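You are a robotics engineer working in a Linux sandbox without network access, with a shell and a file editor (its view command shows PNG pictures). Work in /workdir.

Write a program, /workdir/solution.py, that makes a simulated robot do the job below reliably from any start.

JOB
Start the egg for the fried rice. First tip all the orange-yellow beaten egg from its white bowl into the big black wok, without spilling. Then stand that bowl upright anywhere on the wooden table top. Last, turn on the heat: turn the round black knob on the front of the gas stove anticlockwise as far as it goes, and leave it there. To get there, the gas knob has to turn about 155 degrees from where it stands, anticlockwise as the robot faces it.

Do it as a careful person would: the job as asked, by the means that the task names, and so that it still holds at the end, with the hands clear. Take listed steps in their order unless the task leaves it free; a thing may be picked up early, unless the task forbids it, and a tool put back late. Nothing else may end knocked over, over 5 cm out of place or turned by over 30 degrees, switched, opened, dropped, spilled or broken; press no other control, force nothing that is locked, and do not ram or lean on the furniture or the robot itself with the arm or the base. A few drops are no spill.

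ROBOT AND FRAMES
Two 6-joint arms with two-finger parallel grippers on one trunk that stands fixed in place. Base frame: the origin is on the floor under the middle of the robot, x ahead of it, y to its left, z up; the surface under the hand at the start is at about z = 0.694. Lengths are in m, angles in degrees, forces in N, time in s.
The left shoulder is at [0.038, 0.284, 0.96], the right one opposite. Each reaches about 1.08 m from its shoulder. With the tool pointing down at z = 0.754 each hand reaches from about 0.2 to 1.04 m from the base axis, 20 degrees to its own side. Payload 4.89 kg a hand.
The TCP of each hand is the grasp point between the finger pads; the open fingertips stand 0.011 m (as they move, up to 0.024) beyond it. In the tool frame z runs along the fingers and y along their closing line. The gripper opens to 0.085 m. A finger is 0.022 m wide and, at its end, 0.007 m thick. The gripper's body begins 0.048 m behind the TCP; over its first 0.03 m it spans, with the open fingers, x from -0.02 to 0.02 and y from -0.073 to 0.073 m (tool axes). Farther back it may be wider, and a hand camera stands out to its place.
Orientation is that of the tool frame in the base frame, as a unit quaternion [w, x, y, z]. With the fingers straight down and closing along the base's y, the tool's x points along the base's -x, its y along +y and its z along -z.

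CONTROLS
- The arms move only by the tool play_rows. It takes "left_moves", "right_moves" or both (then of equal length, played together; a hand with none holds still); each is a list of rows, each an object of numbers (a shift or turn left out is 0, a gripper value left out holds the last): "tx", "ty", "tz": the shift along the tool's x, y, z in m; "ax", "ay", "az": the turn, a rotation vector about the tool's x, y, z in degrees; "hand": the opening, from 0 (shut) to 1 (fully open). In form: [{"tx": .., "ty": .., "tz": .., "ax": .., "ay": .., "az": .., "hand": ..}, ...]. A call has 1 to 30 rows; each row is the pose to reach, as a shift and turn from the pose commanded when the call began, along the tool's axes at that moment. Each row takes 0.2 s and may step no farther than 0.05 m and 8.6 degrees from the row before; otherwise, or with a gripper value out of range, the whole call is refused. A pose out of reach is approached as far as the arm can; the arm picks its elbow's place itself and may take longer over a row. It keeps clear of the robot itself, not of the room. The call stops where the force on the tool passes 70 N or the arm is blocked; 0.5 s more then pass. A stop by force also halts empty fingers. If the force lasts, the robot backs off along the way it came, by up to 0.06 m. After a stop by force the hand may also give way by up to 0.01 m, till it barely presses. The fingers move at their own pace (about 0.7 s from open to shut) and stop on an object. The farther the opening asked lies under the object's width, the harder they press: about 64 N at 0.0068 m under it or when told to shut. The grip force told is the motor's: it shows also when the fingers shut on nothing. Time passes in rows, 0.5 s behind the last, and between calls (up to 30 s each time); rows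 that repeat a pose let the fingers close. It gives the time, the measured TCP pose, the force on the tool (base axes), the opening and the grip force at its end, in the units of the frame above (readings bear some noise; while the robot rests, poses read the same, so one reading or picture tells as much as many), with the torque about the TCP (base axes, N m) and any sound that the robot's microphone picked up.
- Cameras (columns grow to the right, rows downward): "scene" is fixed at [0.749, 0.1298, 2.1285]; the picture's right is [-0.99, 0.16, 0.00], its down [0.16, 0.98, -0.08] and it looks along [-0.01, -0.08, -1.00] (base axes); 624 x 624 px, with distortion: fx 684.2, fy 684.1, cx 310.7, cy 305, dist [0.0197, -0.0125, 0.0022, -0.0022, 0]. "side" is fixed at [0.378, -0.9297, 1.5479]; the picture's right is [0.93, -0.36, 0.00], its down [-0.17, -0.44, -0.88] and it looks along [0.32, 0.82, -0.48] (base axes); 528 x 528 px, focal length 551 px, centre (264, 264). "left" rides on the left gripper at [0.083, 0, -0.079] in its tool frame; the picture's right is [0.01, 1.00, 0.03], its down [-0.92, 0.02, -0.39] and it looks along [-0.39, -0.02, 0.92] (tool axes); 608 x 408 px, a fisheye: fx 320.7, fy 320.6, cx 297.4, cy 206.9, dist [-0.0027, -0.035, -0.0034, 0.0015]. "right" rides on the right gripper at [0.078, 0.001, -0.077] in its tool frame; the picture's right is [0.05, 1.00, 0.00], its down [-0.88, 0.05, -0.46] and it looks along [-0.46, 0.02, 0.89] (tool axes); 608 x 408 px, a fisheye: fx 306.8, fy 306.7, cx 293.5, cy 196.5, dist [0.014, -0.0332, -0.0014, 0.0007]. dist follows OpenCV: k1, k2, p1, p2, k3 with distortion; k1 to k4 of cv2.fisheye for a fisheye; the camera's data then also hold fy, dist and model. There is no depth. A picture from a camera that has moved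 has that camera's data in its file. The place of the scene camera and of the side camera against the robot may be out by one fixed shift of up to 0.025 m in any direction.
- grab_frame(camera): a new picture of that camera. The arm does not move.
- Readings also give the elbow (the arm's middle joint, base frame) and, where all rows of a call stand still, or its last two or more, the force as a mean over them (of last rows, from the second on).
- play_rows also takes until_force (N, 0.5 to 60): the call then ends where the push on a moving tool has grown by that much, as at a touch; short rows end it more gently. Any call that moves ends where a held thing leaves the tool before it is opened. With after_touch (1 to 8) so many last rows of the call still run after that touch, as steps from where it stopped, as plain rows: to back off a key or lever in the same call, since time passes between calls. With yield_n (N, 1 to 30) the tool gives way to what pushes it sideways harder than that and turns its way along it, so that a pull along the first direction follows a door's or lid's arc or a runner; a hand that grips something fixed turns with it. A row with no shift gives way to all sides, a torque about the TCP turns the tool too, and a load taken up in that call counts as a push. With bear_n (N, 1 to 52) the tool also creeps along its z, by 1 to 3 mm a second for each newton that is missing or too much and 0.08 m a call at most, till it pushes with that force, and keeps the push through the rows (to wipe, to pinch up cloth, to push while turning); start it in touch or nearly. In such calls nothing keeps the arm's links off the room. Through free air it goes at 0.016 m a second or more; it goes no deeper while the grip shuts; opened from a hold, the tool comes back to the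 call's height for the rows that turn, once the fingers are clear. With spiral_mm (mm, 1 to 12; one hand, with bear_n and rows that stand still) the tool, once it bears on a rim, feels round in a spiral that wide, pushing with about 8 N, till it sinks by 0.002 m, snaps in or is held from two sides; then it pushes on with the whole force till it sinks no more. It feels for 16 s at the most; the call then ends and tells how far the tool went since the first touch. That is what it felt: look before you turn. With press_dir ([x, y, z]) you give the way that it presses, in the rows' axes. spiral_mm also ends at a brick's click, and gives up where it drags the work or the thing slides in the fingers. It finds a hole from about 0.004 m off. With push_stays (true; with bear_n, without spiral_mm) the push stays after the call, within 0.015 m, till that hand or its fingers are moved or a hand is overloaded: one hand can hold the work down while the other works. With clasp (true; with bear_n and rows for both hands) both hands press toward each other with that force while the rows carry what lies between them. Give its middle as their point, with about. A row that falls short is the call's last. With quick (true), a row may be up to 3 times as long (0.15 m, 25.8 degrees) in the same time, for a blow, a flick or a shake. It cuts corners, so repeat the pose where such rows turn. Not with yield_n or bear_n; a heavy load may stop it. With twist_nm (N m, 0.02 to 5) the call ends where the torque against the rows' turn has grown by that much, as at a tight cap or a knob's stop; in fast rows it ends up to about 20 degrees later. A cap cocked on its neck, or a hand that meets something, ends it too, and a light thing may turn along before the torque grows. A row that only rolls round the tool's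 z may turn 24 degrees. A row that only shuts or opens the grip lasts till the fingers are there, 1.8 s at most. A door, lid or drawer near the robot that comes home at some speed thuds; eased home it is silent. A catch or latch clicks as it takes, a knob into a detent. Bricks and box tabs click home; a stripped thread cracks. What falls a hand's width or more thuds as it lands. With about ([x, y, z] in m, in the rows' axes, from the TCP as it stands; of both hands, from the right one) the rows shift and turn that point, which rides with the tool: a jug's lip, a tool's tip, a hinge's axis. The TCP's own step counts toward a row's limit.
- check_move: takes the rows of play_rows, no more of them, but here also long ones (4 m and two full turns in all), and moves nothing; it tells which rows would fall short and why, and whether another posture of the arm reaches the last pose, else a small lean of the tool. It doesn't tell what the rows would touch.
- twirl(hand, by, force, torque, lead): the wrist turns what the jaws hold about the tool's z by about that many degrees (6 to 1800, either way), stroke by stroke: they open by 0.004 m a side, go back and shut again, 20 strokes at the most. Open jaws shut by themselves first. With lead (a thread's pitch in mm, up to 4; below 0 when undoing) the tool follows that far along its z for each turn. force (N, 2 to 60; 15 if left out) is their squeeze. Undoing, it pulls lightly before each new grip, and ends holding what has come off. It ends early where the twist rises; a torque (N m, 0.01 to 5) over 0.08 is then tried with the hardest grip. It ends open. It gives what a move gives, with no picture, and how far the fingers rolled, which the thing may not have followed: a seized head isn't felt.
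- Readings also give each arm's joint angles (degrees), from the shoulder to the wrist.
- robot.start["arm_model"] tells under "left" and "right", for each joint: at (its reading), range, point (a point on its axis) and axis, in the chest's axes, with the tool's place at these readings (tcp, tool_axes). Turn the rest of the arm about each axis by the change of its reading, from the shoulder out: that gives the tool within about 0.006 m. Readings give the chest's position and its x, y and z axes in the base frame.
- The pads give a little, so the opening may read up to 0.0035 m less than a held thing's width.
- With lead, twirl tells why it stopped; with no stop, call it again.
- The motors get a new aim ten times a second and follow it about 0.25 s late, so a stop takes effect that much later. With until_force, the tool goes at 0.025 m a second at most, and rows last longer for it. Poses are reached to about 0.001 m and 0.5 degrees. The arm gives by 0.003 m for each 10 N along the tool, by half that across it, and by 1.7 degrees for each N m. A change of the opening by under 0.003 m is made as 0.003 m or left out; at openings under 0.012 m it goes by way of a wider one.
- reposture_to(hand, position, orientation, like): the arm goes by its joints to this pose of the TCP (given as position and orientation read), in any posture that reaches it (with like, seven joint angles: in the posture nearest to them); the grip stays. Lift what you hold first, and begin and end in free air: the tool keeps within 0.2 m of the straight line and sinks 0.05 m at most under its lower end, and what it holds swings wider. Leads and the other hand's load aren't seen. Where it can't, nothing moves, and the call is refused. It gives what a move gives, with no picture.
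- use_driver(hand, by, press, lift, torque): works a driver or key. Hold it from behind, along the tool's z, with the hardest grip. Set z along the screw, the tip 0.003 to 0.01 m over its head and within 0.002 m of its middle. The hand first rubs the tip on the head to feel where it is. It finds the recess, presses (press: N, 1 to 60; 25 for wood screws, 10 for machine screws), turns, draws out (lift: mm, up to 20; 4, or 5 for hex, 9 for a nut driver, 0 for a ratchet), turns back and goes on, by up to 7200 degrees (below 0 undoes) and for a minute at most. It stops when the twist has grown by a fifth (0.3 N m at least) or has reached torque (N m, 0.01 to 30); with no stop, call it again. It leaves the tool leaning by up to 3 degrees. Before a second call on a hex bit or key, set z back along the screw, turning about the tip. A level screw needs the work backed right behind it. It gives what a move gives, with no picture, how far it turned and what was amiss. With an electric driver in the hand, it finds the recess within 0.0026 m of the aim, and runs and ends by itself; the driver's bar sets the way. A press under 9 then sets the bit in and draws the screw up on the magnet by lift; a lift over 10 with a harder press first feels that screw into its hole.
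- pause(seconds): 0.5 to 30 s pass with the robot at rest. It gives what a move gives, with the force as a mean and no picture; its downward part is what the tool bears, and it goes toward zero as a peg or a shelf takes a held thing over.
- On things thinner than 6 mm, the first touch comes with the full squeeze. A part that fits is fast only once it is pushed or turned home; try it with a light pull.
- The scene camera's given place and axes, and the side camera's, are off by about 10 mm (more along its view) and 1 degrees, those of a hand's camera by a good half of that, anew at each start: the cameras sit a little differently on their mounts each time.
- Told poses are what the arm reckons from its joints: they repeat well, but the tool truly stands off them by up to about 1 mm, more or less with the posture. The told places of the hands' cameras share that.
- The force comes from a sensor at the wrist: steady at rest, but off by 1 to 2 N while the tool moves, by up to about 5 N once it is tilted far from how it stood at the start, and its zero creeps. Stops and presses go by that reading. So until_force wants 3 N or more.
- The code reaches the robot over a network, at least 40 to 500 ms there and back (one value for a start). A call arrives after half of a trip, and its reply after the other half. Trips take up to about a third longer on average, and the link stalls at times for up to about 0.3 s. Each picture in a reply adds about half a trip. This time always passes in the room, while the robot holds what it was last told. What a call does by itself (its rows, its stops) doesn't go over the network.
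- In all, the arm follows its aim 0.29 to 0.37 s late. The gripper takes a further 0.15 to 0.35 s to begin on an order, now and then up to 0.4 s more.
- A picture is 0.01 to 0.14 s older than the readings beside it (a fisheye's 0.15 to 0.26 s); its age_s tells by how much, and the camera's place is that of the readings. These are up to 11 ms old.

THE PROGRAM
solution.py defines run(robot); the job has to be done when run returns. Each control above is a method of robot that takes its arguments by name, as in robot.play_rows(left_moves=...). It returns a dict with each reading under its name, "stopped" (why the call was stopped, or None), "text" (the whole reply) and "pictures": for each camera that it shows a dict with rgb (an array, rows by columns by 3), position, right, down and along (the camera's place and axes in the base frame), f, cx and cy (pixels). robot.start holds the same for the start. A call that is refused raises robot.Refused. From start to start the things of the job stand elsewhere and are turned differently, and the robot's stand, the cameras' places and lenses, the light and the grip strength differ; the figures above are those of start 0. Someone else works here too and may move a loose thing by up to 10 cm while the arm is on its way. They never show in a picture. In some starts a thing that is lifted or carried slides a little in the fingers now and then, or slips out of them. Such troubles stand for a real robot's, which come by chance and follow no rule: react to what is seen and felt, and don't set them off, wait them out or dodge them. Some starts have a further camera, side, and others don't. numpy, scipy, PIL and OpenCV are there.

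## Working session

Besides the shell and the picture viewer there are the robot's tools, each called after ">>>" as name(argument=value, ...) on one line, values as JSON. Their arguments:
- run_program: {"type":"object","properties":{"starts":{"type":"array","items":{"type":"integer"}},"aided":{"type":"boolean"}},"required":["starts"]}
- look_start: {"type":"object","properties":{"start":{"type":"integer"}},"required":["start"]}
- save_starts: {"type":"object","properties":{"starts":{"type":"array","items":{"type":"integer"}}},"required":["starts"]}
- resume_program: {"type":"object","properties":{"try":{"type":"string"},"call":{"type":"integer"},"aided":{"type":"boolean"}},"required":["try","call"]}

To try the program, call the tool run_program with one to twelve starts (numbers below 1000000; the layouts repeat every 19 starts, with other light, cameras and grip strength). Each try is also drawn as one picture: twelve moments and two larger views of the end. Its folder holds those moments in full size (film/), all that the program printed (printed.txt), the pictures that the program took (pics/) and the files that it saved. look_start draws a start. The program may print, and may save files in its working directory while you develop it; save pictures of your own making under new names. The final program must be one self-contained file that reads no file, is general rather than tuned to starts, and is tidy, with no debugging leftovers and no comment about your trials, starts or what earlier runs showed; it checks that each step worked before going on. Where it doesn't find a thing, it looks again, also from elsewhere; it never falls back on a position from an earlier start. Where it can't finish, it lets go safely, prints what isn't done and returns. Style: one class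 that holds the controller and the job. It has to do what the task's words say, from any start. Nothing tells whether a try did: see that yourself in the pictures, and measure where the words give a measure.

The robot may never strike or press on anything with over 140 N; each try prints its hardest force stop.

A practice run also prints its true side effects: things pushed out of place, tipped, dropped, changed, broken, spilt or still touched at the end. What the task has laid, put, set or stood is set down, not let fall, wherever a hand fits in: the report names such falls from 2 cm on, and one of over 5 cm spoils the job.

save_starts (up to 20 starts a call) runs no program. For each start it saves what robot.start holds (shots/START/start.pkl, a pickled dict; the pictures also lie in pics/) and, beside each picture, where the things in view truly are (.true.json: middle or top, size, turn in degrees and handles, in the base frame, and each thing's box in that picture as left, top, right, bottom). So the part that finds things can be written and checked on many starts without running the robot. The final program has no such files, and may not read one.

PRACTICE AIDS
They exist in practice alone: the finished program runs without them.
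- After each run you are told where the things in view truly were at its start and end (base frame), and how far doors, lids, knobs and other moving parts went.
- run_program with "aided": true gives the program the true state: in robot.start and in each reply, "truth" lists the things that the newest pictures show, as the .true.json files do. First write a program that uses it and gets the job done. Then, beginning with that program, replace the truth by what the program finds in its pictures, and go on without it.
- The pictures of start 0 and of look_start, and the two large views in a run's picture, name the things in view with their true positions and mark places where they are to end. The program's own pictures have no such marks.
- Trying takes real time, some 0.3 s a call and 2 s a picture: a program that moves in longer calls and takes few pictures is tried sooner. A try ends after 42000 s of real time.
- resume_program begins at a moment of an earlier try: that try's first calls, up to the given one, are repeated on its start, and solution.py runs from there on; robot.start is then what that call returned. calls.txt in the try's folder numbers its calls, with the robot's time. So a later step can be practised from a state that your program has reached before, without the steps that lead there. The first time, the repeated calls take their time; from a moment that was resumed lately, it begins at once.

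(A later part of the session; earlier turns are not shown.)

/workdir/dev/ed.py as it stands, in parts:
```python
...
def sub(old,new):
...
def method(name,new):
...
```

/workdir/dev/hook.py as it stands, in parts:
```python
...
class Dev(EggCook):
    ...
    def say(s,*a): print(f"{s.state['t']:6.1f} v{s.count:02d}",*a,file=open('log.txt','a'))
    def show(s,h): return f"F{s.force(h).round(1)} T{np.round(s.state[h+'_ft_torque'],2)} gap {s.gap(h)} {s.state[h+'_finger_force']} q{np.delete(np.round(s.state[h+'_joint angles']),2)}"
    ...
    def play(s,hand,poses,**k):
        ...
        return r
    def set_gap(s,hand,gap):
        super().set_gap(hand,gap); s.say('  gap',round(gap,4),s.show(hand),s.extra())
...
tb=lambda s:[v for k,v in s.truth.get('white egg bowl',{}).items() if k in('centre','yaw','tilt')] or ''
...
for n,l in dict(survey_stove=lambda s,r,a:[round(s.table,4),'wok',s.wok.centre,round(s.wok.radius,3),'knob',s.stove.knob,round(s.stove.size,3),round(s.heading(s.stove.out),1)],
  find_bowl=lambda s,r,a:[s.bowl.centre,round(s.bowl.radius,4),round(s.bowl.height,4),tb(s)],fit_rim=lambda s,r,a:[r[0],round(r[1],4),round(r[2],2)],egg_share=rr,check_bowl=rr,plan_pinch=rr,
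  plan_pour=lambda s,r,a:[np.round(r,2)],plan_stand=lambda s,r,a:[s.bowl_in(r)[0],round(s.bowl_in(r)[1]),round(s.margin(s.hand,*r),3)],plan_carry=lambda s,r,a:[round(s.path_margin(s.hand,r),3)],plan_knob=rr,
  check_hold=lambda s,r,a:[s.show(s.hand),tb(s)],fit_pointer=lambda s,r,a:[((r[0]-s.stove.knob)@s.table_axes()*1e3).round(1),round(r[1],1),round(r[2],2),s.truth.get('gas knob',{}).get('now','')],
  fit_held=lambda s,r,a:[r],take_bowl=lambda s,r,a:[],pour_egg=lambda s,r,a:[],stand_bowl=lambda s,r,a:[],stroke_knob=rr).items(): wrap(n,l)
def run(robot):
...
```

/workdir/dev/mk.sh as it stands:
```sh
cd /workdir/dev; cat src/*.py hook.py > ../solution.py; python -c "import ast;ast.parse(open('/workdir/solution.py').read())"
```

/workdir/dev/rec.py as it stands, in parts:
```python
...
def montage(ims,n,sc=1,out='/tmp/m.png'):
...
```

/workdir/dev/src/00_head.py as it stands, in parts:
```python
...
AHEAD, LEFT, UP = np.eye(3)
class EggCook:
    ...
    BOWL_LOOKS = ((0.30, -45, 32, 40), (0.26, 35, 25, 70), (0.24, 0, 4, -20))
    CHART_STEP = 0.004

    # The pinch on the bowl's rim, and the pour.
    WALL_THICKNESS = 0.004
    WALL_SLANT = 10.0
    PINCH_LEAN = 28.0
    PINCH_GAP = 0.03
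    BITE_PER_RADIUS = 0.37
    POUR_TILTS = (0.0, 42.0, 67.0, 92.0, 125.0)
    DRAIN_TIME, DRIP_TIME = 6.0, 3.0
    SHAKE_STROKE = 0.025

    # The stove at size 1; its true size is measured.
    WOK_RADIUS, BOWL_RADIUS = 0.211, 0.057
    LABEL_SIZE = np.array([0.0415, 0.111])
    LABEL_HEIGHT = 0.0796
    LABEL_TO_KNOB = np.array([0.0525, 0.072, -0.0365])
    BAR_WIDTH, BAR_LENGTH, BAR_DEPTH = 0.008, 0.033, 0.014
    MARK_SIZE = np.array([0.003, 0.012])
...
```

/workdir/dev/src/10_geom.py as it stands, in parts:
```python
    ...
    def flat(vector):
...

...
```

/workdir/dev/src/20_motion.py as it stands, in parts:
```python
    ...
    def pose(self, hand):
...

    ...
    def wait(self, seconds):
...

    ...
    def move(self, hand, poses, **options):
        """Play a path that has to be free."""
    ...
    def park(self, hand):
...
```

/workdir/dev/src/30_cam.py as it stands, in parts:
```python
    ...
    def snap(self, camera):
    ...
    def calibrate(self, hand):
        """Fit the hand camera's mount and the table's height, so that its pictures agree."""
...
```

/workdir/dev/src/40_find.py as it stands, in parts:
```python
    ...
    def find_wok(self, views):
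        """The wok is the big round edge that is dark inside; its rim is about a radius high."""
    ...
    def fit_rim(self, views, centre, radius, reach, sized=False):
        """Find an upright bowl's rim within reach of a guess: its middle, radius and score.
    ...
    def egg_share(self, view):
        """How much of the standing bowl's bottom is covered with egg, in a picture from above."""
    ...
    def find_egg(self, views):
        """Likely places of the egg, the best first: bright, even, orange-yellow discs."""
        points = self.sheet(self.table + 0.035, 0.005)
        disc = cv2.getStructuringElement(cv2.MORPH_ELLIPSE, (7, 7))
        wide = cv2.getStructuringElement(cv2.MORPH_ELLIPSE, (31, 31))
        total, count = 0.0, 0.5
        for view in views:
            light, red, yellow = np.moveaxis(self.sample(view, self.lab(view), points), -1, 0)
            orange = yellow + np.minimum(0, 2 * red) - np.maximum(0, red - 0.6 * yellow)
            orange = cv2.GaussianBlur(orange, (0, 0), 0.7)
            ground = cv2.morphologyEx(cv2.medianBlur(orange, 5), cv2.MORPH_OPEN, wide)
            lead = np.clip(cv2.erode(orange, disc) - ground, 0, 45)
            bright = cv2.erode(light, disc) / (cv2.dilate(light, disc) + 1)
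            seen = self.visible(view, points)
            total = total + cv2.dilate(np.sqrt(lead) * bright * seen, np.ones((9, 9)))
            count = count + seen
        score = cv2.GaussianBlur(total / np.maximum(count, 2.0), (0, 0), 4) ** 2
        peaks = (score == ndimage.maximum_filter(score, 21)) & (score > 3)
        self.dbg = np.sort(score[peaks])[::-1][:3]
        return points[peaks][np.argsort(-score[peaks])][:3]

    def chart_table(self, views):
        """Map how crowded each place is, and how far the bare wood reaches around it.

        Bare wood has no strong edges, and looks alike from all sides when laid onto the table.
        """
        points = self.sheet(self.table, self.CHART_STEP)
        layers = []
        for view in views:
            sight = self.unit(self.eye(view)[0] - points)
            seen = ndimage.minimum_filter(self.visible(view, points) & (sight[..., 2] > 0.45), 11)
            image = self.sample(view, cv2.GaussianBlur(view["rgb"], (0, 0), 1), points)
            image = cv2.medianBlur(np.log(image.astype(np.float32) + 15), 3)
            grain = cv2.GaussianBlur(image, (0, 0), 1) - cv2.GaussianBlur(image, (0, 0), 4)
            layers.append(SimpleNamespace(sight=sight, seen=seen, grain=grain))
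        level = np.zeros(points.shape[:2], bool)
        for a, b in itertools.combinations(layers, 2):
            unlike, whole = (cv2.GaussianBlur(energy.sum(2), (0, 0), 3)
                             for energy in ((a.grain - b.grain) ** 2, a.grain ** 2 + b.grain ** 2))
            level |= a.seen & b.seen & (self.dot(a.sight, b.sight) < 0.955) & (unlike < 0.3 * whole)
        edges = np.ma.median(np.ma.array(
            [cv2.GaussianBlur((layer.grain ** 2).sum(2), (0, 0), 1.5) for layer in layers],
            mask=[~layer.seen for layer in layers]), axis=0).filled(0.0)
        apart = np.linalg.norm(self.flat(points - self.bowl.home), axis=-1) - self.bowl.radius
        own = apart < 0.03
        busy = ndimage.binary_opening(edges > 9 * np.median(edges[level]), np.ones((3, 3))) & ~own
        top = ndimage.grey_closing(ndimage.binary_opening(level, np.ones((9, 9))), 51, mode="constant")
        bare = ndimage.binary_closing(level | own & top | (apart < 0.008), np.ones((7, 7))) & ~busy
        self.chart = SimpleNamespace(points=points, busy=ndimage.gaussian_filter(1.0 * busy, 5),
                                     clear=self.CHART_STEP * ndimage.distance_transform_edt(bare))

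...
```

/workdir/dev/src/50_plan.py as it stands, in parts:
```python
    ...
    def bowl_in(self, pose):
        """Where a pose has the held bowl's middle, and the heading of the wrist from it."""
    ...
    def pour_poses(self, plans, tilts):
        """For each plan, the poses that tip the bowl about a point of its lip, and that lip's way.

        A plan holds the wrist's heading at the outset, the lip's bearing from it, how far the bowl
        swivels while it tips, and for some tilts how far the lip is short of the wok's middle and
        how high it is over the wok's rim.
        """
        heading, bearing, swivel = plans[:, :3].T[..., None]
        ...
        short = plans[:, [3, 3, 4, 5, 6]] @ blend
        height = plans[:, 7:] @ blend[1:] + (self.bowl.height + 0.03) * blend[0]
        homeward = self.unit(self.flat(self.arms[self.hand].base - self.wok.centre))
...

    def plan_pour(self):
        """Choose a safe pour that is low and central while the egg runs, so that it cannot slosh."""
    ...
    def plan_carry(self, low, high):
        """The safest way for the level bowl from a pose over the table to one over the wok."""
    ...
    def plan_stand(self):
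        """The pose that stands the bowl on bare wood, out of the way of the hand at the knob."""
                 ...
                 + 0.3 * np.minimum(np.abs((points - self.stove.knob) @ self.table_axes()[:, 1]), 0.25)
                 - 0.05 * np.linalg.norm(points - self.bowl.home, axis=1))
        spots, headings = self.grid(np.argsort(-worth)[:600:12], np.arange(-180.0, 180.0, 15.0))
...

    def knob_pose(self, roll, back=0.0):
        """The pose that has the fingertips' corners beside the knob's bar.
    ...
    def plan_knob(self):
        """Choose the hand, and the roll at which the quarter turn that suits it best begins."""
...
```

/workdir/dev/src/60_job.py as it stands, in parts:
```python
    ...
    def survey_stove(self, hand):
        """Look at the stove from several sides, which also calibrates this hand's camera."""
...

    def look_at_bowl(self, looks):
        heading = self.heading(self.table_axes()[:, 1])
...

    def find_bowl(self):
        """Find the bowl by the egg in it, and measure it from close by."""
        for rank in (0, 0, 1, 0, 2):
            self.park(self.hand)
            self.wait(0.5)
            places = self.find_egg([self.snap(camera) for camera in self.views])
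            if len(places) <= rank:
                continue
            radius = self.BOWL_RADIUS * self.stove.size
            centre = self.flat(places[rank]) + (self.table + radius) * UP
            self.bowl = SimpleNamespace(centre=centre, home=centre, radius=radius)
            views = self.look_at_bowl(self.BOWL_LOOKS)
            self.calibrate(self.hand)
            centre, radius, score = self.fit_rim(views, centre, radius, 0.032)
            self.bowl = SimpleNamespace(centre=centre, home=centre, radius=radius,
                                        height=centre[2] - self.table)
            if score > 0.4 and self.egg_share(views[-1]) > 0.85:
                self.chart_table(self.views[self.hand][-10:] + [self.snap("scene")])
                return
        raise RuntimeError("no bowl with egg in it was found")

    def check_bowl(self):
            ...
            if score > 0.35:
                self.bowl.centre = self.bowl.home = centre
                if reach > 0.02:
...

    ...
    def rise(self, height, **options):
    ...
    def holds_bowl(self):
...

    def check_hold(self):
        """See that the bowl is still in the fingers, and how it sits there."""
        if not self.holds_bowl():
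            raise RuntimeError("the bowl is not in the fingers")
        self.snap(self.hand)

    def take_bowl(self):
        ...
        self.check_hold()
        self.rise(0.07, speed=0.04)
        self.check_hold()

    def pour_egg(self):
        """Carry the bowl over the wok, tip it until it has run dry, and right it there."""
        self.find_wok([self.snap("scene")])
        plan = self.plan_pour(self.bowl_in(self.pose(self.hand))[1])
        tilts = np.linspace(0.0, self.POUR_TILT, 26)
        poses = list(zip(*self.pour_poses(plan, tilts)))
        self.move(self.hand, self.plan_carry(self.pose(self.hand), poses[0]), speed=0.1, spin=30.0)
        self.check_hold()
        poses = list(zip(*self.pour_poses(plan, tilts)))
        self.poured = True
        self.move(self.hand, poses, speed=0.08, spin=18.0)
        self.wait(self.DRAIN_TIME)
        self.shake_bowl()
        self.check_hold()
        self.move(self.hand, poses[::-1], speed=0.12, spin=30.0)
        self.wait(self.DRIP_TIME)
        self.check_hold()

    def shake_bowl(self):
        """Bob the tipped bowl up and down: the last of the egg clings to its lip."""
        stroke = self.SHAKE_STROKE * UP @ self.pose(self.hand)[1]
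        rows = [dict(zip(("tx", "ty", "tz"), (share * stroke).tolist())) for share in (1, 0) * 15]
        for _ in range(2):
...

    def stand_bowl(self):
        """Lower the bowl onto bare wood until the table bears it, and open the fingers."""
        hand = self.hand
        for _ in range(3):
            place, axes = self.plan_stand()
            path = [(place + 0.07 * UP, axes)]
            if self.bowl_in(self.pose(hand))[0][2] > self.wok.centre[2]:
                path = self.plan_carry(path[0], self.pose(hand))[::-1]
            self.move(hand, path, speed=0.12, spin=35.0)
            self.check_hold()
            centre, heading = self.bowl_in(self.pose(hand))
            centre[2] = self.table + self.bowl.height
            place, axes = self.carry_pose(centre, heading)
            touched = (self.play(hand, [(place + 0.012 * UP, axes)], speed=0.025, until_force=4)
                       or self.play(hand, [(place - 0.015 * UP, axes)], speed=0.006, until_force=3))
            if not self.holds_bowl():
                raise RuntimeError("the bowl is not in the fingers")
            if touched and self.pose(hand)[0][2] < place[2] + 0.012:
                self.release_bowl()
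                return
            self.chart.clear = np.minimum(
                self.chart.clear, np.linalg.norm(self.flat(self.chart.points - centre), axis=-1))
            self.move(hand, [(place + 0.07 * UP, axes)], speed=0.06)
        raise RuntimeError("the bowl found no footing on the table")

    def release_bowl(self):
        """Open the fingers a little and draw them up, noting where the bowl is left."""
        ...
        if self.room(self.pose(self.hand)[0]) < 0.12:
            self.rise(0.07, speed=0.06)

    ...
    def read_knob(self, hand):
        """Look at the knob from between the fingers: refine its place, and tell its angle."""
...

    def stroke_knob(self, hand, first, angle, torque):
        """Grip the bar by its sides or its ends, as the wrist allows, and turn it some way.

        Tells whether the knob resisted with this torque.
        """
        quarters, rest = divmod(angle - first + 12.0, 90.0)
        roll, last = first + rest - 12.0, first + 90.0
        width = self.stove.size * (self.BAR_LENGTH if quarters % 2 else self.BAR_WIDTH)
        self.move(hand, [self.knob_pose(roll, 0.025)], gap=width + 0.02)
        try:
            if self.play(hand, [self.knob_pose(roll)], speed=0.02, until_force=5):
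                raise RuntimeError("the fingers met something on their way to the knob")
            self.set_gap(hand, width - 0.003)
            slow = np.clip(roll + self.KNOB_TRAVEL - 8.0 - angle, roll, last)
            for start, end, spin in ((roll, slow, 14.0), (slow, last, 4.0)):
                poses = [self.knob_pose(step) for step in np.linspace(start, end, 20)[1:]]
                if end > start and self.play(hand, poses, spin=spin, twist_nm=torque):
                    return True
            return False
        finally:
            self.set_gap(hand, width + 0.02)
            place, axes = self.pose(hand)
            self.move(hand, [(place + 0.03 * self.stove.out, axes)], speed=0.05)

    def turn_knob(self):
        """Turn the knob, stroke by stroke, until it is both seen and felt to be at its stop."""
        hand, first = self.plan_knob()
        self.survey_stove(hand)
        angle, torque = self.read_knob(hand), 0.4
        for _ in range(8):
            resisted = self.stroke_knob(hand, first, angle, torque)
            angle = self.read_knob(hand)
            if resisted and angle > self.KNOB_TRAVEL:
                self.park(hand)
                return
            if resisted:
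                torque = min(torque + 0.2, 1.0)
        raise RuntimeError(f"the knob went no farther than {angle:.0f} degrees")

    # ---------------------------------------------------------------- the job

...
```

```bash
cd /workdir/dev && cp -r src src_v2 && cat > e1.py <<'E'
from ed import *
method('fit_held','')
sub("        self.dbg = np.sort(score[peaks])[::-1][:3]\n","")
sub("& (score > 3)","& (score > max(3, score.max() / 3))")
sub("self.flat(points - self.bowl.home)","self.flat(points - self.bowl.centre)")
sub("points - self.bowl.home, axis=1","points - self.bowl.centre, axis=1")
sub("(self.bowl.height + 0.03) * blend[0]","(self.bowl.height + 0.055) * blend[0]")
sub("""    DRAIN_TIME, DRIP_TIME = 6.0, 3.0
""","""    POUR_STAGES = ((20.0, 15.0, 0.5), (70.0, 6.0, 2.0), (125.0, 12.0, 5.0))  # tilt, spin, rest
    DRIP_TIME = 3.0
""")
method('find_bowl','''
    def find_bowl(self):
        """Find the bowl by the egg in it, and measure it from close by."""
        for rank in (0, 0, 1, 0, 2):
            self.park(self.hand)
            self.wait(0.5)
            places = self.find_egg([self.snap(camera) for camera in self.views])
            if len(places) <= rank:
                continue
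            radius = self.BOWL_RADIUS * self.stove.size
            centre = self.flat(places[rank]) + (self.table + radius) * UP
            self.note_bowl(centre, radius)
            views = self.look_at_bowl(self.BOWL_LOOKS)
            self.calibrate(self.hand)
            centre, radius, score = self.fit_rim(views, centre, radius, 0.032)
            self.note_bowl(centre, radius)
            if score > 0.4 and self.egg_share(views[-1]) > 0.8:
                self.chart_table(self.views[self.hand][-10:] + [self.snap("scene")])
                return
        raise RuntimeError("no bowl with egg in it was found")
''')
sub("    def look_at_bowl(self, looks):","""    def note_bowl(self, centre, radius):
        self.bowl = SimpleNamespace(centre=centre, radius=radius, height=centre[2] - self.table)
        self.bowl_places.append(centre)

    def look_at_bowl(self, looks):""")
sub("self.bowl.centre = self.bowl.home = centre","self.note_bowl(centre, self.bowl.radius)")
method('check_hold','''
    def check_hold(self):
        if not self.holds_bowl():
            raise RuntimeError("the bowl is not in the fingers")
''')
method('pour_egg','''
    def pour_egg(self):
        """Carry the bowl over the wok, tip it until it has run dry, and right it there."""
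        def tipping(first, last):
            places, axes, _ = self.pour_poses(plan[None], np.linspace(first, last, 26))
            return list(zip(places[0], axes[0]))

        self.find_wok([self.snap("scene")])
        plan, hand, tilt = self.plan_pour(), self.hand, 0.0
        self.move(hand, self.plan_carry(self.pose(hand), tipping(0, 0)[0]), speed=0.1, spin=30.0)
        self.check_hold()
        self.poured = True
        for goal, spin, rest in self.POUR_STAGES:
            self.move(hand, tipping(tilt, goal), speed=0.06, spin=spin)
            self.wait(rest)
            tilt = goal
        self.shake_bowl()
        self.check_hold()
        self.move(hand, tipping(tilt, 0), speed=0.12, spin=30.0)
        self.wait(self.DRIP_TIME)
        self.check_hold()
''')
method('stand_bowl','''
    def stand_bowl(self):
        """Lower the bowl onto bare wood until the table bears it, and open the fingers.

        A bowl that has slid down in the fingers touches early, so the last stretch is felt for.
        """
        hand = self.hand
        for _ in range(3):
            place, axes = self.plan_stand()
            path = [(place + self.LIFT * UP, axes)]
            if self.bowl_in(self.pose(hand))[0][2] > self.wok.centre[2]:
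                path = self.plan_carry(path[0], self.pose(hand))[::-1]
            self.move(hand, path, speed=0.12, spin=35.0)
            touched = (self.play(hand, [(place + 0.03 * UP, axes)], speed=0.025, until_force=5)
                       or self.play(hand, [(place - 0.015 * UP, axes)], speed=0.009, until_force=3))
            self.check_hold()
            if touched and self.pose(hand)[0][2] < place[2] + 0.03:
                self.release_bowl()
                return
            apart = self.flat(self.chart.points - self.bowl_in((place, axes))[0])
            self.chart.clear = np.minimum(self.chart.clear, np.linalg.norm(apart, axis=-1))
            self.move(hand, [(place + self.LIFT * UP, axes)], speed=0.06)
        raise RuntimeError("the bowl found no footing on the table")
''')
sub("    BITE_PER_RADIUS = 0.37\n","    BITE_PER_RADIUS = 0.37\n    LIFT = 0.07\n")
sub("self.rise(0.07, speed=0.04)","self.rise(self.LIFT, speed=0.04)")
sub("self.rise(0.07, speed=0.06)","self.rise(self.LIFT, speed=0.06)")
method('stroke_knob','''
    def stroke_knob(self, hand, first, angle, torque):
        """Grip the bar by its sides or its ends, as the wrist allows, and turn it some way.

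        The stroke ends early where the knob resists with this torque. Returns the angle aimed at.
        """
        quarters, rest = divmod(angle - first + 12.0, 90.0)
        roll = first + rest - 12.0
        sweep = min(first + 90.0 - roll, max(self.KNOB_TRAVEL - angle, 0.0) + 13.0)
        swift = np.clip(self.KNOB_TRAVEL - 8.0 - angle, 0.0, sweep)
        width = self.stove.size * (self.BAR_LENGTH if quarters % 2 else self.BAR_WIDTH)
        self.move(hand, [self.knob_pose(roll, 0.025)], gap=width + 0.02)
        try:
            if self.play(hand, [self.knob_pose(roll)], speed=0.02, until_force=5):
                raise RuntimeError("the fingers met something on their way to the knob")
            self.set_gap(hand, 0.0)
            for start, end, spin in ((0.0, swift, 14.0), (swift, sweep, 4.0)):
                poses = [self.knob_pose(roll + step) for step in np.linspace(start, end, 20)[1:]]
                if end > start and self.play(hand, poses, spin=spin, twist_nm=torque):
                    break
        finally:
            self.set_gap(hand, width + 0.02)
            place, axes = self.pose(hand)
            self.move(hand, [(place + 0.03 * self.stove.out, axes)], speed=0.05)
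        return angle + sweep
''')
method('turn_knob','''
    def turn_knob(self):
        """Turn the knob, stroke by stroke, until it has gone its way and follows the hand no more."""
        hand, first = self.plan_knob()
        self.survey_stove(hand)
        angle, torque = self.read_knob(hand), 0.4
        for _ in range(8):
            aim = self.stroke_knob(hand, first, angle, torque)
            angle = self.read_knob(hand)
            if self.KNOB_TRAVEL < angle < aim - 4.0:
                self.park(hand)
                return
            if angle < aim - 4.0:
                torque = min(torque + 0.2, 1.0)
        raise RuntimeError(f"the knob went no farther than {angle:.0f} degrees")
''')
E
python e1.py && grep -n "home\b" src/*.py; python - <<'E'
import re
s=open('/workdir/dev/hook.py').read()
s=s.replace("    def set_gap(s,hand,gap):","    def check_hold(s):\n        s.snap(s.hand); s.say('check_hold',s.show(s.hand),tb(s)); super().check_hold()\n    def set_gap(s,hand,gap):")
s=s.replace("  check_hold=lambda s,r,a:[s.show(s.hand),tb(s)],","  ")
s=s.replace("s.snap(s.hand); s.say('check_hold'","s.stack.append('check_hold'); s.snap(s.hand); s.stack.pop(); s.say('check_hold'")
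open('/workdir/dev/hook.py','w').write(s)
E
sh mk.sh
```

```text
(no output)
```

>>> run_program(starts=[4,6,12,13,18,22,2,3,8,9,10,11], aided=true)

```text
start 4: the program ran to its end; ended at 224 s after 106 calls; force stops 0; side effects: none; picture: runs/015_start4/film.png
truly, at the start (base frame, m): white egg bowl middle [0.488, 0.112, 0.828], turned -177.0 degrees; wok middle [0.907, -0.134, 0.998], turned -95.0 degrees; gas knob middle [0.638, -0.188, 0.845], turned to 0.0 degrees (shut 0.0, open 160.0)
truly, at the end (base frame, m): white egg bowl middle [0.494, 0.109, 0.828], turned -174.0 degrees; wok middle [0.906, -0.134, 0.998], turned -95.0 degrees; gas knob middle [0.638, -0.188, 0.845], turned to 160.0 degrees (shut 0.0, open 160.0)
truly, parts that move: gas knob turns from 0 (shut) to 160 (open) degrees: 0 at the start, 0 to 160 on the way, 160 at the end; cartridge bay lid turns from 0 (shut) to 105 (open) degrees: -0 at the start, -0 to -0 on the way, -0 at the end; cartridge lock slider slides from 0 (shut) to 25 (open) mm: 25.3 at the start, 24.4 to 25.3 on the way, 24.4 at the end; dial turns from 0 (shut) to 355 (open) degrees: 0 at the start, 0 to 0 on the way, 0 at the end
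The egg is in the wok, the bowl stands on the table, and the knob is at its stop.

start 6: the program ran to its end; ended at 238 s after 106 calls; force stops 0; side effects: none; picture: runs/015_start6/film.png
truly, at the start (base frame, m): white egg bowl middle [0.553, 0.2, 0.754], turned 105.0 degrees; wok middle [0.905, -0.081, 0.909], turned -93.0 degrees; gas knob middle [0.66, -0.138, 0.769], turned to 0.0 degrees (shut 0.0, open 160.0)
truly, at the end (base frame, m): white egg bowl middle [0.537, 0.176, 0.754], turned 100.0 degrees; wok middle [0.906, -0.081, 0.909], turned -93.0 degrees; gas knob middle [0.661, -0.138, 0.769], turned to 160.0 degrees (shut 0.0, open 160.0)
truly, parts that move: gas knob turns from 0 (shut) to 160 (open) degrees: 0 at the start, 0 to 160 on the way, 160 at the end; cartridge bay lid turns from 0 (shut) to 105 (open) degrees: -0 at the start, -0 to -0 on the way, -0 at the end; cartridge lock slider slides from 0 (shut) to 23 (open) mm: 23.2 at the start, 23 to 23.2 on the way, 23 at the end; dial turns from 0 (shut) to 355 (open) degrees: 0 at the start, 0 to 0 on the way, 0 at the end
The egg is in the wok, the bowl stands on the table, and the knob is at its stop.

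start 12: the program ran to its end; ended at 237 s after 105 calls; force stops 0; side effects: none; picture: runs/015_start12/film.png
truly, at the start (base frame, m): white egg bowl middle [0.542, 0.243, 0.729], turned -34.0 degrees; wok middle [0.964, -0.079, 0.88], turned -96.0 degrees; gas knob middle [0.723, -0.123, 0.743], turned to 0.0 degrees (shut 0.0, open 160.0)
truly, at the end (base frame, m): white egg bowl middle [0.57, 0.241, 0.729], turned -29.0 degrees; wok middle [0.963, -0.079, 0.88], turned -96.0 degrees; gas knob middle [0.722, -0.122, 0.743], turned to 160.0 degrees (shut 0.0, open 160.0)
truly, parts that move: gas knob turns from 0 (shut) to 160 (open) degrees: 0 at the start, 0 to 160 on the way, 160 at the end; cartridge bay lid turns from 0 (shut) to 105 (open) degrees: -0 at the start, -0 to -0 on the way, -0 at the end; cartridge lock slider slides from 0 (shut) to 23 (open) mm: 22.6 at the start, 22.6 to 22.6 on the way, 22.6 at the end; dial turns from 0 (shut) to 355 (open) degrees: -0 at the start, -0 to -0 on the way, -0 at the end
The egg is in the wok, the bowl stands on the table, and the knob is at its stop.

start 13: the program ran to its end; ended at 232 s after 104 calls; force stops 0; side effects: none; picture: runs/015_start13/film.png
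truly, at the start (base frame, m): white egg bowl middle [0.721, 0.153, 0.719], turned -83.0 degrees; wok middle [0.914, -0.153, 0.868], turned -130.0 degrees; gas knob middle [0.695, -0.057, 0.734], turned to 0.0 degrees (shut 0.0, open 160.0)
truly, at the end (base frame, m): white egg bowl middle [0.784, 0.203, 0.719], turned -83.0 degrees; wok middle [0.914, -0.153, 0.868], turned -130.0 degrees; gas knob middle [0.695, -0.057, 0.734], turned to 160.0 degrees (shut 0.0, open 160.0); light switch rocker middle [0.377, -0.593, 1.239], turned to 7.0 degrees (shut -7.0, open 7.0)
truly, parts that move: gas knob turns from 0 (shut) to 160 (open) degrees: 0 at the start, 0 to 160 on the way, 160 at the end; cartridge bay lid turns from 0 (shut) to 105 (open) degrees: -0 at the start, -0 to -0 on the way, -0 at the end; dial turns from 0 (shut) to 355 (open) degrees: 0 at the start, 0 to 0 on the way, 0 at the end; cartridge lock slider slides from 0 (shut) to 22 (open) mm: 22.1 at the start, 22.1 to 22.1 on the way, 22.1 at the end; light switch rocker turns from -7 (shut) to 7 (open) degrees: 7 at the start, 7 to 7 on the way, 7 at the end
The egg is in the wok, the bowl stands on the table, and the knob is at its stop.

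start 18: the program ran to its end; ended at 264 s after 107 calls; force stops 0; side effects: none; picture: runs/015_start18/film.png
truly, at the start (base frame, m): white egg bowl middle [0.439, 0.447, 0.84], turned -95.0 degrees; wok middle [0.904, -0.087, 1.012], turned -96.0 degrees; gas knob middle [0.631, -0.138, 0.857], turned to 0.0 degrees (shut 0.0, open 160.0)
truly, at the end (base frame, m): white egg bowl middle [0.508, 0.445, 0.84], turned -133.0 degrees; wok middle [0.904, -0.087, 1.012], turned -96.0 degrees; gas knob middle [0.631, -0.138, 0.857], turned to 160.0 degrees (shut 0.0, open 160.0)
truly, parts that move: gas knob turns from 0 (shut) to 160 (open) degrees: 0 at the start, 0 to 160 on the way, 160 at the end; cartridge bay lid turns from 0 (shut) to 105 (open) degrees: -0 at the start, -0 to -0 on the way, -0 at the end; cartridge lock slider slides from 0 (shut) to 26 (open) mm: 25.6 at the start, 25.4 to 25.6 on the way, 25.4 at the end; dial turns from 0 (shut) to 355 (open) degrees: 0 at the start, 0 to 0 on the way, 0 at the end
The egg is in the wok, the bowl stands on the table, and the knob is at its stop.

start 22: the program ran to its end; ended at 232 s after 106 calls; force stops 0; side effects: none; picture: runs/015_start22/film.png
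truly, at the start (base frame, m): white egg bowl middle [0.578, 0.399, 0.727], turned 92.0 degrees; wok middle [0.877, -0.115, 0.876], turned -97.0 degrees; gas knob middle [0.639, -0.154, 0.741], turned to 0.0 degrees (shut 0.0, open 160.0)
truly, at the end (base frame, m): white egg bowl middle [0.609, 0.384, 0.727], turned 88.0 degrees; wok middle [0.876, -0.115, 0.876], turned -97.0 degrees; gas knob middle [0.638, -0.154, 0.741], turned to 160.0 degrees (shut 0.0, open 160.0)
truly, parts that move: gas knob turns from 0 (shut) to 160 (open) degrees: 0 at the start, 0 to 160 on the way, 160 at the end; cartridge bay lid turns from 0 (shut) to 105 (open) degrees: -0 at the start, -0 to -0 on the way, -0 at the end; cartridge lock slider slides from 0 (shut) to 22 (open) mm: 21.8 at the start, 20.6 to 21.8 on the way, 20.6 at the end; dial turns from 0 (shut) to 355 (open) degrees: 0 at the start, 0 to 0 on the way, 0 at the end
The egg is in the wok, the bowl stands on the table, and the knob is at its stop.

start 2: the program ran to its end; ended at 260 s after 106 calls; force stops 0; side effects: none; picture: runs/015_start2/film.png
truly, at the start (base frame, m): white egg bowl middle [0.5, 0.421, 0.726], turned 20.0 degrees; wok middle [0.918, -0.056, 0.876], turned -95.0 degrees; gas knob middle [0.68, -0.104, 0.741], turned to 0.0 degrees (shut 0.0, open 160.0)
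truly, at the end (base frame, m): white egg bowl middle [0.554, 0.389, 0.726], turned -18.0 degrees; wok middle [0.918, -0.056, 0.876], turned -95.0 degrees; gas knob middle [0.68, -0.104, 0.741], turned to 160.0 degrees (shut 0.0, open 160.0)
truly, parts that move: gas knob turns from 0 (shut) to 160 (open) degrees: 0 at the start, 0 to 160 on the way, 160 at the end; cartridge bay lid turns from 0 (shut) to 105 (open) degrees: -0 at the start, -0 to -0 on the way, -0 at the end; cartridge lock slider slides from 0 (shut) to 22 (open) mm: 20.8 at the start, 19.2 to 20.8 on the way, 19.2 at the end; dial turns from 0 (shut) to 355 (open) degrees: 0 at the start, 0 to 0 on the way, 0 at the end
The egg is in the wok, the bowl stands on the table, and the knob is at its stop.

start 3: the program ran to its end; ended at 244 s after 106 calls; force stops 0; side effects: none; picture: runs/015_start3/film.png
truly, at the start (base frame, m): white egg bowl middle [0.578, 0.399, 0.727], turned 92.0 degrees; wok middle [0.877, -0.115, 0.876], turned -97.0 degrees; gas knob middle [0.639, -0.153, 0.741], turned to 0.0 degrees (shut 0.0, open 160.0)
truly, at the end (base frame, m): white egg bowl middle [0.58, 0.391, 0.727], turned 89.0 degrees; wok middle [0.877, -0.115, 0.876], turned -97.0 degrees; gas knob middle [0.639, -0.154, 0.741], turned to 160.0 degrees (shut 0.0, open 160.0)
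truly, parts that move: gas knob turns from 0 (shut) to 160 (open) degrees: 0 at the start, 0 to 160 on the way, 160 at the end; cartridge bay lid turns from 0 (shut) to 105 (open) degrees: -0 at the start, -0 to -0 on the way, -0 at the end; cartridge lock slider slides from 0 (shut) to 22 (open) mm: 22.2 at the start, 22.2 to 22.2 on the way, 22.2 at the end; dial turns from 0 (shut) to 355 (open) degrees: 0 at the start, 0 to 0 on the way, 0 at the end
The egg is in the wok, the bowl stands on the table, and the knob is at its stop.

start 8: the program ran to its end; ended at 277 s after 106 calls; force stops 0; side effects: none; picture: runs/015_start8/film.png
truly, at the start (base frame, m): white egg bowl middle [0.528, 0.452, 0.809], turned -127.0 degrees; wok middle [0.972, -0.085, 0.974], turned -95.0 degrees; gas knob middle [0.711, -0.136, 0.825], turned to 0.0 degrees (shut 0.0, open 160.0)
truly, at the end (base frame, m): white egg bowl middle [0.577, 0.361, 0.809], turned -155.0 degrees; wok middle [0.972, -0.085, 0.974], turned -95.0 degrees; gas knob middle [0.711, -0.136, 0.825], turned to 160.0 degrees (shut 0.0, open 160.0)
truly, parts that move: gas knob turns from 0 (shut) to 160 (open) degrees: 0 at the start, 0 to 160 on the way, 160 at the end; cartridge bay lid turns from 0 (shut) to 105 (open) degrees: -0 at the start, -0 to -0 on the way, -0 at the end; cartridge lock slider slides from 0 (shut) to 25 (open) mm: 24.5 at the start, 24.2 to 24.5 on the way, 24.2 at the end; dial turns from 0 (shut) to 355 (open) degrees: 0 at the start, 0 to 0 on the way, 0 at the end
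The egg is in the wok, the bowl stands on the table, and the knob is at its stop.

start 9: the program ran to its end; ended at 259 s after 105 calls; force stops 0; side effects: none; picture: runs/015_start9/film.png
truly, at the start (base frame, m): white egg bowl middle [0.452, 0.094, 0.742], turned 129.0 degrees; wok middle [0.897, 0.046, 0.893], turned -86.0 degrees; gas knob middle [0.668, -0.038, 0.757], turned to 0.0 degrees (shut 0.0, open 160.0)
truly, at the end (base frame, m): white egg bowl middle [0.526, 0.208, 0.742], turned 121.0 degrees; wok middle [0.897, 0.046, 0.893], turned -86.0 degrees; gas knob middle [0.668, -0.038, 0.757], turned to 160.0 degrees (shut 0.0, open 160.0)
truly, parts that move: gas knob turns from 0 (shut) to 160 (open) degrees: 0 at the start, 0 to 160 on the way, 160 at the end; cartridge bay lid turns from 0 (shut) to 105 (open) degrees: -0 at the start, -0 to -0 on the way, -0 at the end; cartridge lock slider slides from 0 (shut) to 23 (open) mm: 22.5 at the start, 22.3 to 22.5 on the way, 22.3 at the end; dial turns from 0 (shut) to 355 (open) degrees: 0 at the start, 0 to 0 on the way, 0 at the end
The egg is in the wok, the bowl stands on the table, and the knob is at its stop.

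start 10: the program ran to its end; ended at 233 s after 105 calls; force stops 0; side effects: none; picture: runs/015_start10/film.png
truly, at the start (base frame, m): white egg bowl middle [0.565, 0.097, 0.806], turned -22.0 degrees; wok middle [0.941, -0.067, 0.973], turned -92.0 degrees; gas knob middle [0.681, -0.133, 0.822], turned to 0.0 degrees (shut 0.0, open 160.0)
truly, at the end (base frame, m): white egg bowl middle [0.576, 0.116, 0.806], turned -31.0 degrees; wok middle [0.941, -0.067, 0.973], turned -92.0 degrees; gas knob middle [0.681, -0.134, 0.822], turned to 160.0 degrees (shut 0.0, open 160.0)
truly, parts that move: gas knob turns from 0 (shut) to 160 (open) degrees: 0 at the start, 0 to 160 on the way, 160 at the end; cartridge bay lid turns from 0 (shut) to 105 (open) degrees: -0 at the start, -0 to -0 on the way, -0 at the end; cartridge lock slider slides from 0 (shut) to 25 (open) mm: 24.2 at the start, 23.1 to 24.2 on the way, 23.1 at the end; dial turns from 0 (shut) to 355 (open) degrees: 0 at the start, 0 to 0 on the way, 0 at the end
The egg is in the wok, the bowl stands on the table, and the knob is at its stop.

start 11: the program ran to its end; ended at 290 s after 138 calls; force stops 0; side effects: none; picture: runs/015_start11/film.png
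truly, at the start (base frame, m): white egg bowl middle [0.512, 0.525, 0.743], turned 49.0 degrees; wok middle [0.912, 0.053, 0.895], turned -87.0 degrees; gas knob middle [0.68, -0.025, 0.758], turned to 0.0 degrees (shut 0.0, open 160.0)
truly, at the end (base frame, m): white egg bowl middle [0.54, 0.488, 0.743], turned 31.0 degrees; wok middle [0.912, 0.053, 0.895], turned -87.0 degrees; gas knob middle [0.681, -0.025, 0.758], turned to 160.0 degrees (shut 0.0, open 160.0)
truly, parts that move: gas knob turns from 0 (shut) to 160 (open) degrees: 0 at the start, 0 to 160 on the way, 160 at the end; cartridge bay lid turns from 0 (shut) to 105 (open) degrees: -0 at the start, -0 to -0 on the way, -0 at the end; cartridge lock slider slides from 0 (shut) to 23 (open) mm: 22.6 at the start, 22.3 to 22.6 on the way, 22.3 at the end; dial turns from 0 (shut) to 355 (open) degrees: 0 at the start, 0 to 0 on the way, 0 at the end
Starting over with the bowl: the left arm did not get through: stopped in row 11 (left hand): the held thing left the tool; the commanded pose is now the measured one.
The egg is in the wok, the bowl stands on the table, and the knob is at its stop.
```

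```bash
cd /workdir/dev && cat > lg.sh <<'E'
sed 's/stopped in row/row/; s/; the commanded pose[^[]*/ /; s/(\(right\|left\) hand)//; s/q\[[^]]*\]//; s/  */ /g' $1/log.txt | cut -c1-${2:-190}
E
sh lg.sh ../runs/015_start11 | sed '/plan_knob/,$d'; python t6.py ../runs/015_* 2>&1 | head -12 | cut -c1-200
```

```text
 18.8 v07 survey_stove 0.7148 wok [0.9072 0.0494 0.9401] 0.215 knob [ 0.6646 -0.0256 0.758 ] 1.02 -177.6
 38.4 v13 fit_rim [0.5121 0.5254 0.7718] 0.0588 0.61
 38.4 v13 egg_share 0.9958333333333333
 38.4 v14 find_bowl [0.5121 0.5254 0.7718] 0.0588 0.0567 [[0.512, 0.525, 0.743], 49.0, 0]
 38.4 v14 plan_pinch -70.0
 44.6 v15 fit_rim [0.5124 0.5253 0.7718] 0.0588 0.68
 50.5 v15 gap 0.0 F[-2.5 -0.5 1.4] T[ 0.08 -0.22 -0.09] gap 0.0052 46.7 []
 50.5 v16 check_hold F[-2.5 -0.5 1.4] T[ 0.08 -0.22 -0.09] gap 0.0052 46.7 [[0.512, 0.523, 0.743], 49.0, 0]
 53.4 v16 play take_bowl row 11 : the held thing left the tool [] F[-2.4 0.1 0.3] T[-0.04 -0.25 -0.11] gap 0.0 40.0 
 53.4 v16 take_bowl RAISED the left arm did not get through: row 11 : the held thing left the tool 
 55.3 v16 gap 0.03 F[-2.2 0.2 0.8] T[-0.08 -0.21 -0.11] gap 0.0299 0.0 []
 73.5 v22 fit_rim [0.531 0.4873 0.7722] 0.0586 0.8
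 73.5 v22 egg_share 1.0
 73.5 v23 find_bowl [0.531 0.4873 0.7722] 0.0586 0.0572 [[0.531, 0.487, 0.743], 45.0, 0]
 73.5 v23 plan_pinch -75.0
 79.9 v24 fit_rim [0.5311 0.4869 0.7722] 0.0586 0.72
 85.8 v24 gap 0.0 F[-2.1 -0.4 1.6] T[ 0.04 -0.15 -0.06] gap 0.0057 46.7 []
 85.8 v25 check_hold F[-2.1 -0.4 1.6] T[ 0.04 -0.15 -0.06] gap 0.0057 46.7 [[0.531, 0.485, 0.743], 45.0, 0]
 89.0 v26 check_hold F[-2. -0.1 -1.5] T[-0.1 -0.24 -0.08] gap 0.0052 46.6 [[0.531, 0.485, 0.811], 46.0, 1]
 89.0 v26 take_bowl
 89.0 v27 plan_pour [186.95 236.5 64.67 0. -0. 0.05 0.05 -0.02 -0.05 0.03 0.08]
 89.0 v27 plan_carry 0.036
 101.2 v28 check_hold F[-1.9 -0.3 -1.6] T[-0.08 -0.15 -0.01] gap 0.0052 46.9 [[0.879, -0.004, 1.022], 19.0, 1]
 145.2 v29 check_hold F[1.7 0.6 0.1] T[ 0.12 0.15 -0.23] gap 0.0036 44.9 [[0.865, 0.078, 1.089], 20.0, 124]
 154.9 v30 check_hold F[-2.4 -0.9 -0.8] T[ 0.06 -0.24 0.04] gap 0.0031 44.4 [[0.888, -0.006, 1.019], 12.0, 12]
 154.9 v30 pour_egg
 154.9 v30 plan_stand [0.528 0.486 0.7722] -150 0.038
 154.9 v30 plan_carry 0.035
 170.3 v30 play stand_bowl row 12 : the force on the tool changed by as much as was asked [] F[-2.1 -0.1 -0.7] T[-0.06 -0.24 -0.07] gap 0.0031 44.7 
 170.3 v31 check_hold F[-2.1 -0.1 -0.7] T[-0.06 -0.24 -0.07] gap 0.0031 44.7 [[0.536, 0.488, 0.747], 35.0, 10]
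 172.3 v31 gap 0.03 F[-2.2 -0.3 0.5] T[ 0. -0.23 -0.06] gap 0.0299 0.0 []
 174.7 v31 stand_bowl
 178.7 v33 fit_rim [0.54 0.4885 0.7722] 0.0586 0.53
 178.7 v33 egg_share 0.0
 178.7 v33 check_bowl True
015_start10 52:[0 0 0] 55:[ 0  1 -1] 63:[-1  1 -2] 111:[-6  1 -5] 121:[-9  0 -6] 133:[ -8  -1 -16]
015_start11 50:[0 0 0] 85:[ 0  0 -1] 89:[ 0  0 -3] 101:[ 0  1 -2] 145:[-8 -1 -5] 154:[-9  0 -6] 170:[ -9  -2 -13]
015_start12 53:[0 0 0] 56:[ 0  1 -2] 68:[ 0  1 -3] 112:[-1 -1  1] 122:[ 0  1 -2] 137:[ 0  0 -1]
015_start13 52:[0 0 0] 55:[ 0  0 -1] 63:[-1  0 -2] 108:[-5 -1  0] 118:[-5 -1 -2] 131:[-11  -1  -6]
015_start18 58:[0 0 0] 62:[ 1  1 -1] 75:[ 1  2 -2] 125:[ 0  1 -1] 136:[ 1  2 -2] 154:[ 1  1 -2]
015_start2 57:[0 0 0] 61:[ 0  1 -1] 74:[-3 -1 -6] 120:[-6 -1 -6] 131:[-10  -1 -11] 148:[ -9   0 -21]
015_start22 50:[0 0 0] 53:[ 0  1 -1] 64:[ 0  1 -2] 108:[-1  1  0] 118:[ 0  1 -2] 134:[ 0  1 -1]
015_start3 54:[0 0 0] 57:[ 1  0 -1] 69:[ 0  1 -2] 114:[ 1  0 -1] 124:[ 0  0 -1] 142:[ 0  0 -1]
015_start4 47:[0 0 0] 50:[ 0  0 -1] 60:[ 0  0 -1] 106:[-4  0 -3] 116:[-3 -1 -3] 130:[-5  0 -3]
015_start6 52:[0 0 0] 55:[ 1  0 -2] 66:[ 1  1 -2] 114:[-5 -1 -1] 125:[-6  0 -2] 138:[-8  0 -4]
015_start8 63:[0 0 0] 67:[ 0  0 -1] 81:[-1  0 -3] 130:[-5  0 -2] 141:[-4 -1 -3] 158:[-6 -1 -6]
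015_start9 59:[0 0 0] 62:[ 1  1 -1] 74:[ 0  1 -1] 121:[0 0 0] 131:[ 0  0 -2] 147:[ 1  0 -1]
```

View /workdir/runs/015_start11/film.png

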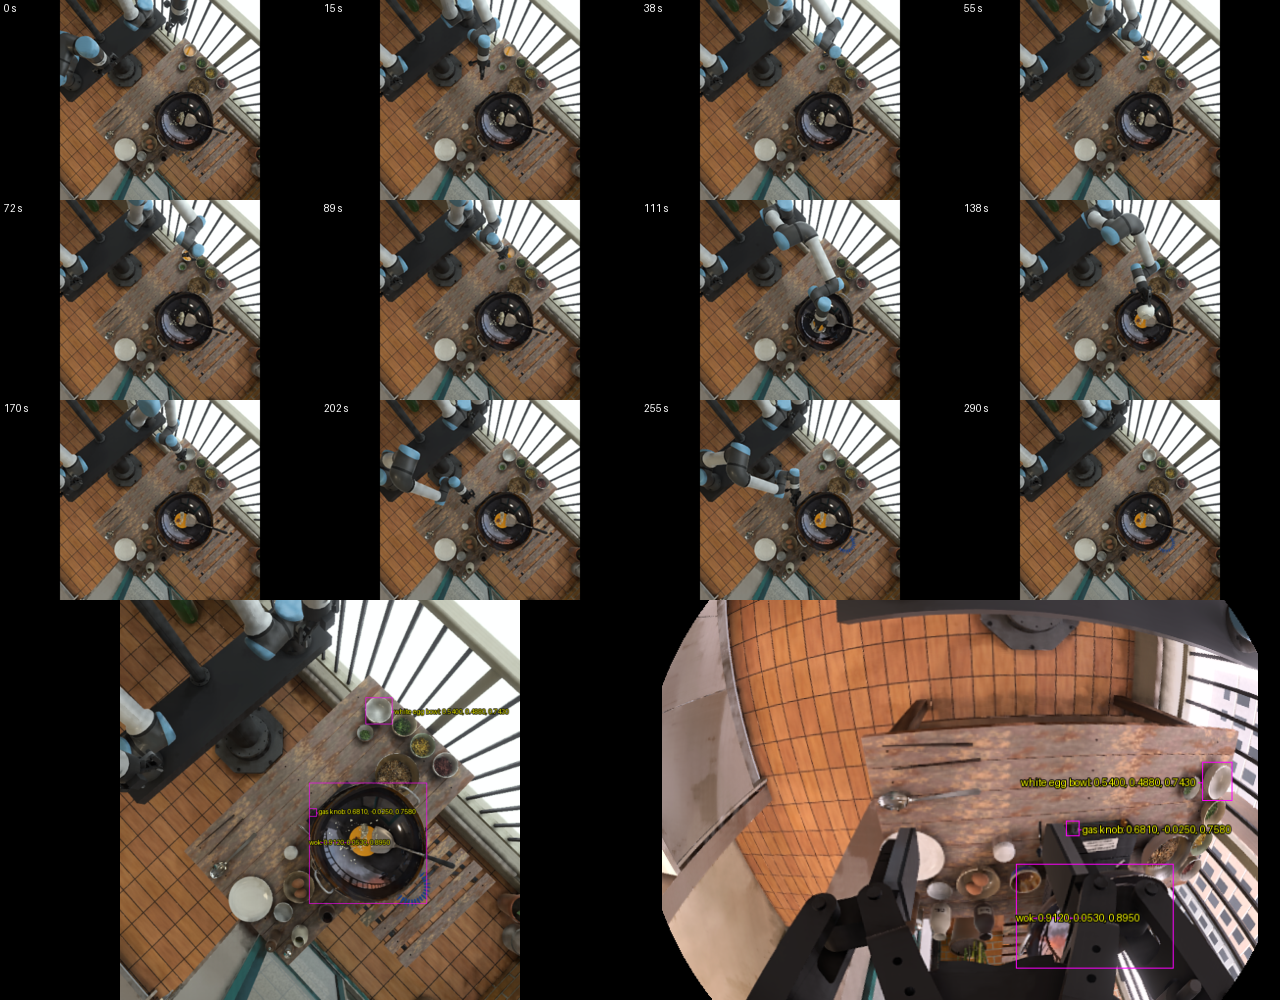

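```bash
cd /workdir/dev && cat > t8.py <<'E'
from rec import *
ims=[]
for d in sys.argv[1:]:
    V=[v for v in views(d) if v['tag'].endswith('check_hold') and v['camera']=='left'][-6:]
    for v in V: ims.append(v['rgb'][110:,230:].copy())
    print(d,[(round(v['t']),v['gap'],v['truth'].get('white egg bowl',{}).get('tilt')) for v in V])
montage(ims,6,.75)
E
python t8.py ../runs/015_start{2,10,11,13}
```

```text
../runs/015_start2 [(58, 0.0065, 0), (62, 0.0065, 2), (75, 0.0047, 3), (121, 0.0031, 125), (131, 0.0031, 12), (148, 0.0037, 10)]
../runs/015_start10 [(52, 0.0055, 0), (56, 0.0055, 0), (64, 0.0043, 2), (112, 0.0036, 128), (122, 0.0036, 13), (134, 0.0036, 9)]
../runs/015_start11 [(86, 0.0057, 0), (89, 0.0052, 1), (101, 0.0052, 1), (145, 0.0036, 124), (155, 0.0031, 12), (170, 0.0031, 10)]
../runs/015_start13 [(52, 0.0064, 0), (56, 0.0064, 1), (64, 0.0059, 1), (108, 0.0045, 125), (118, 0.0039, 5), (131, 0.0031, 15)]
```

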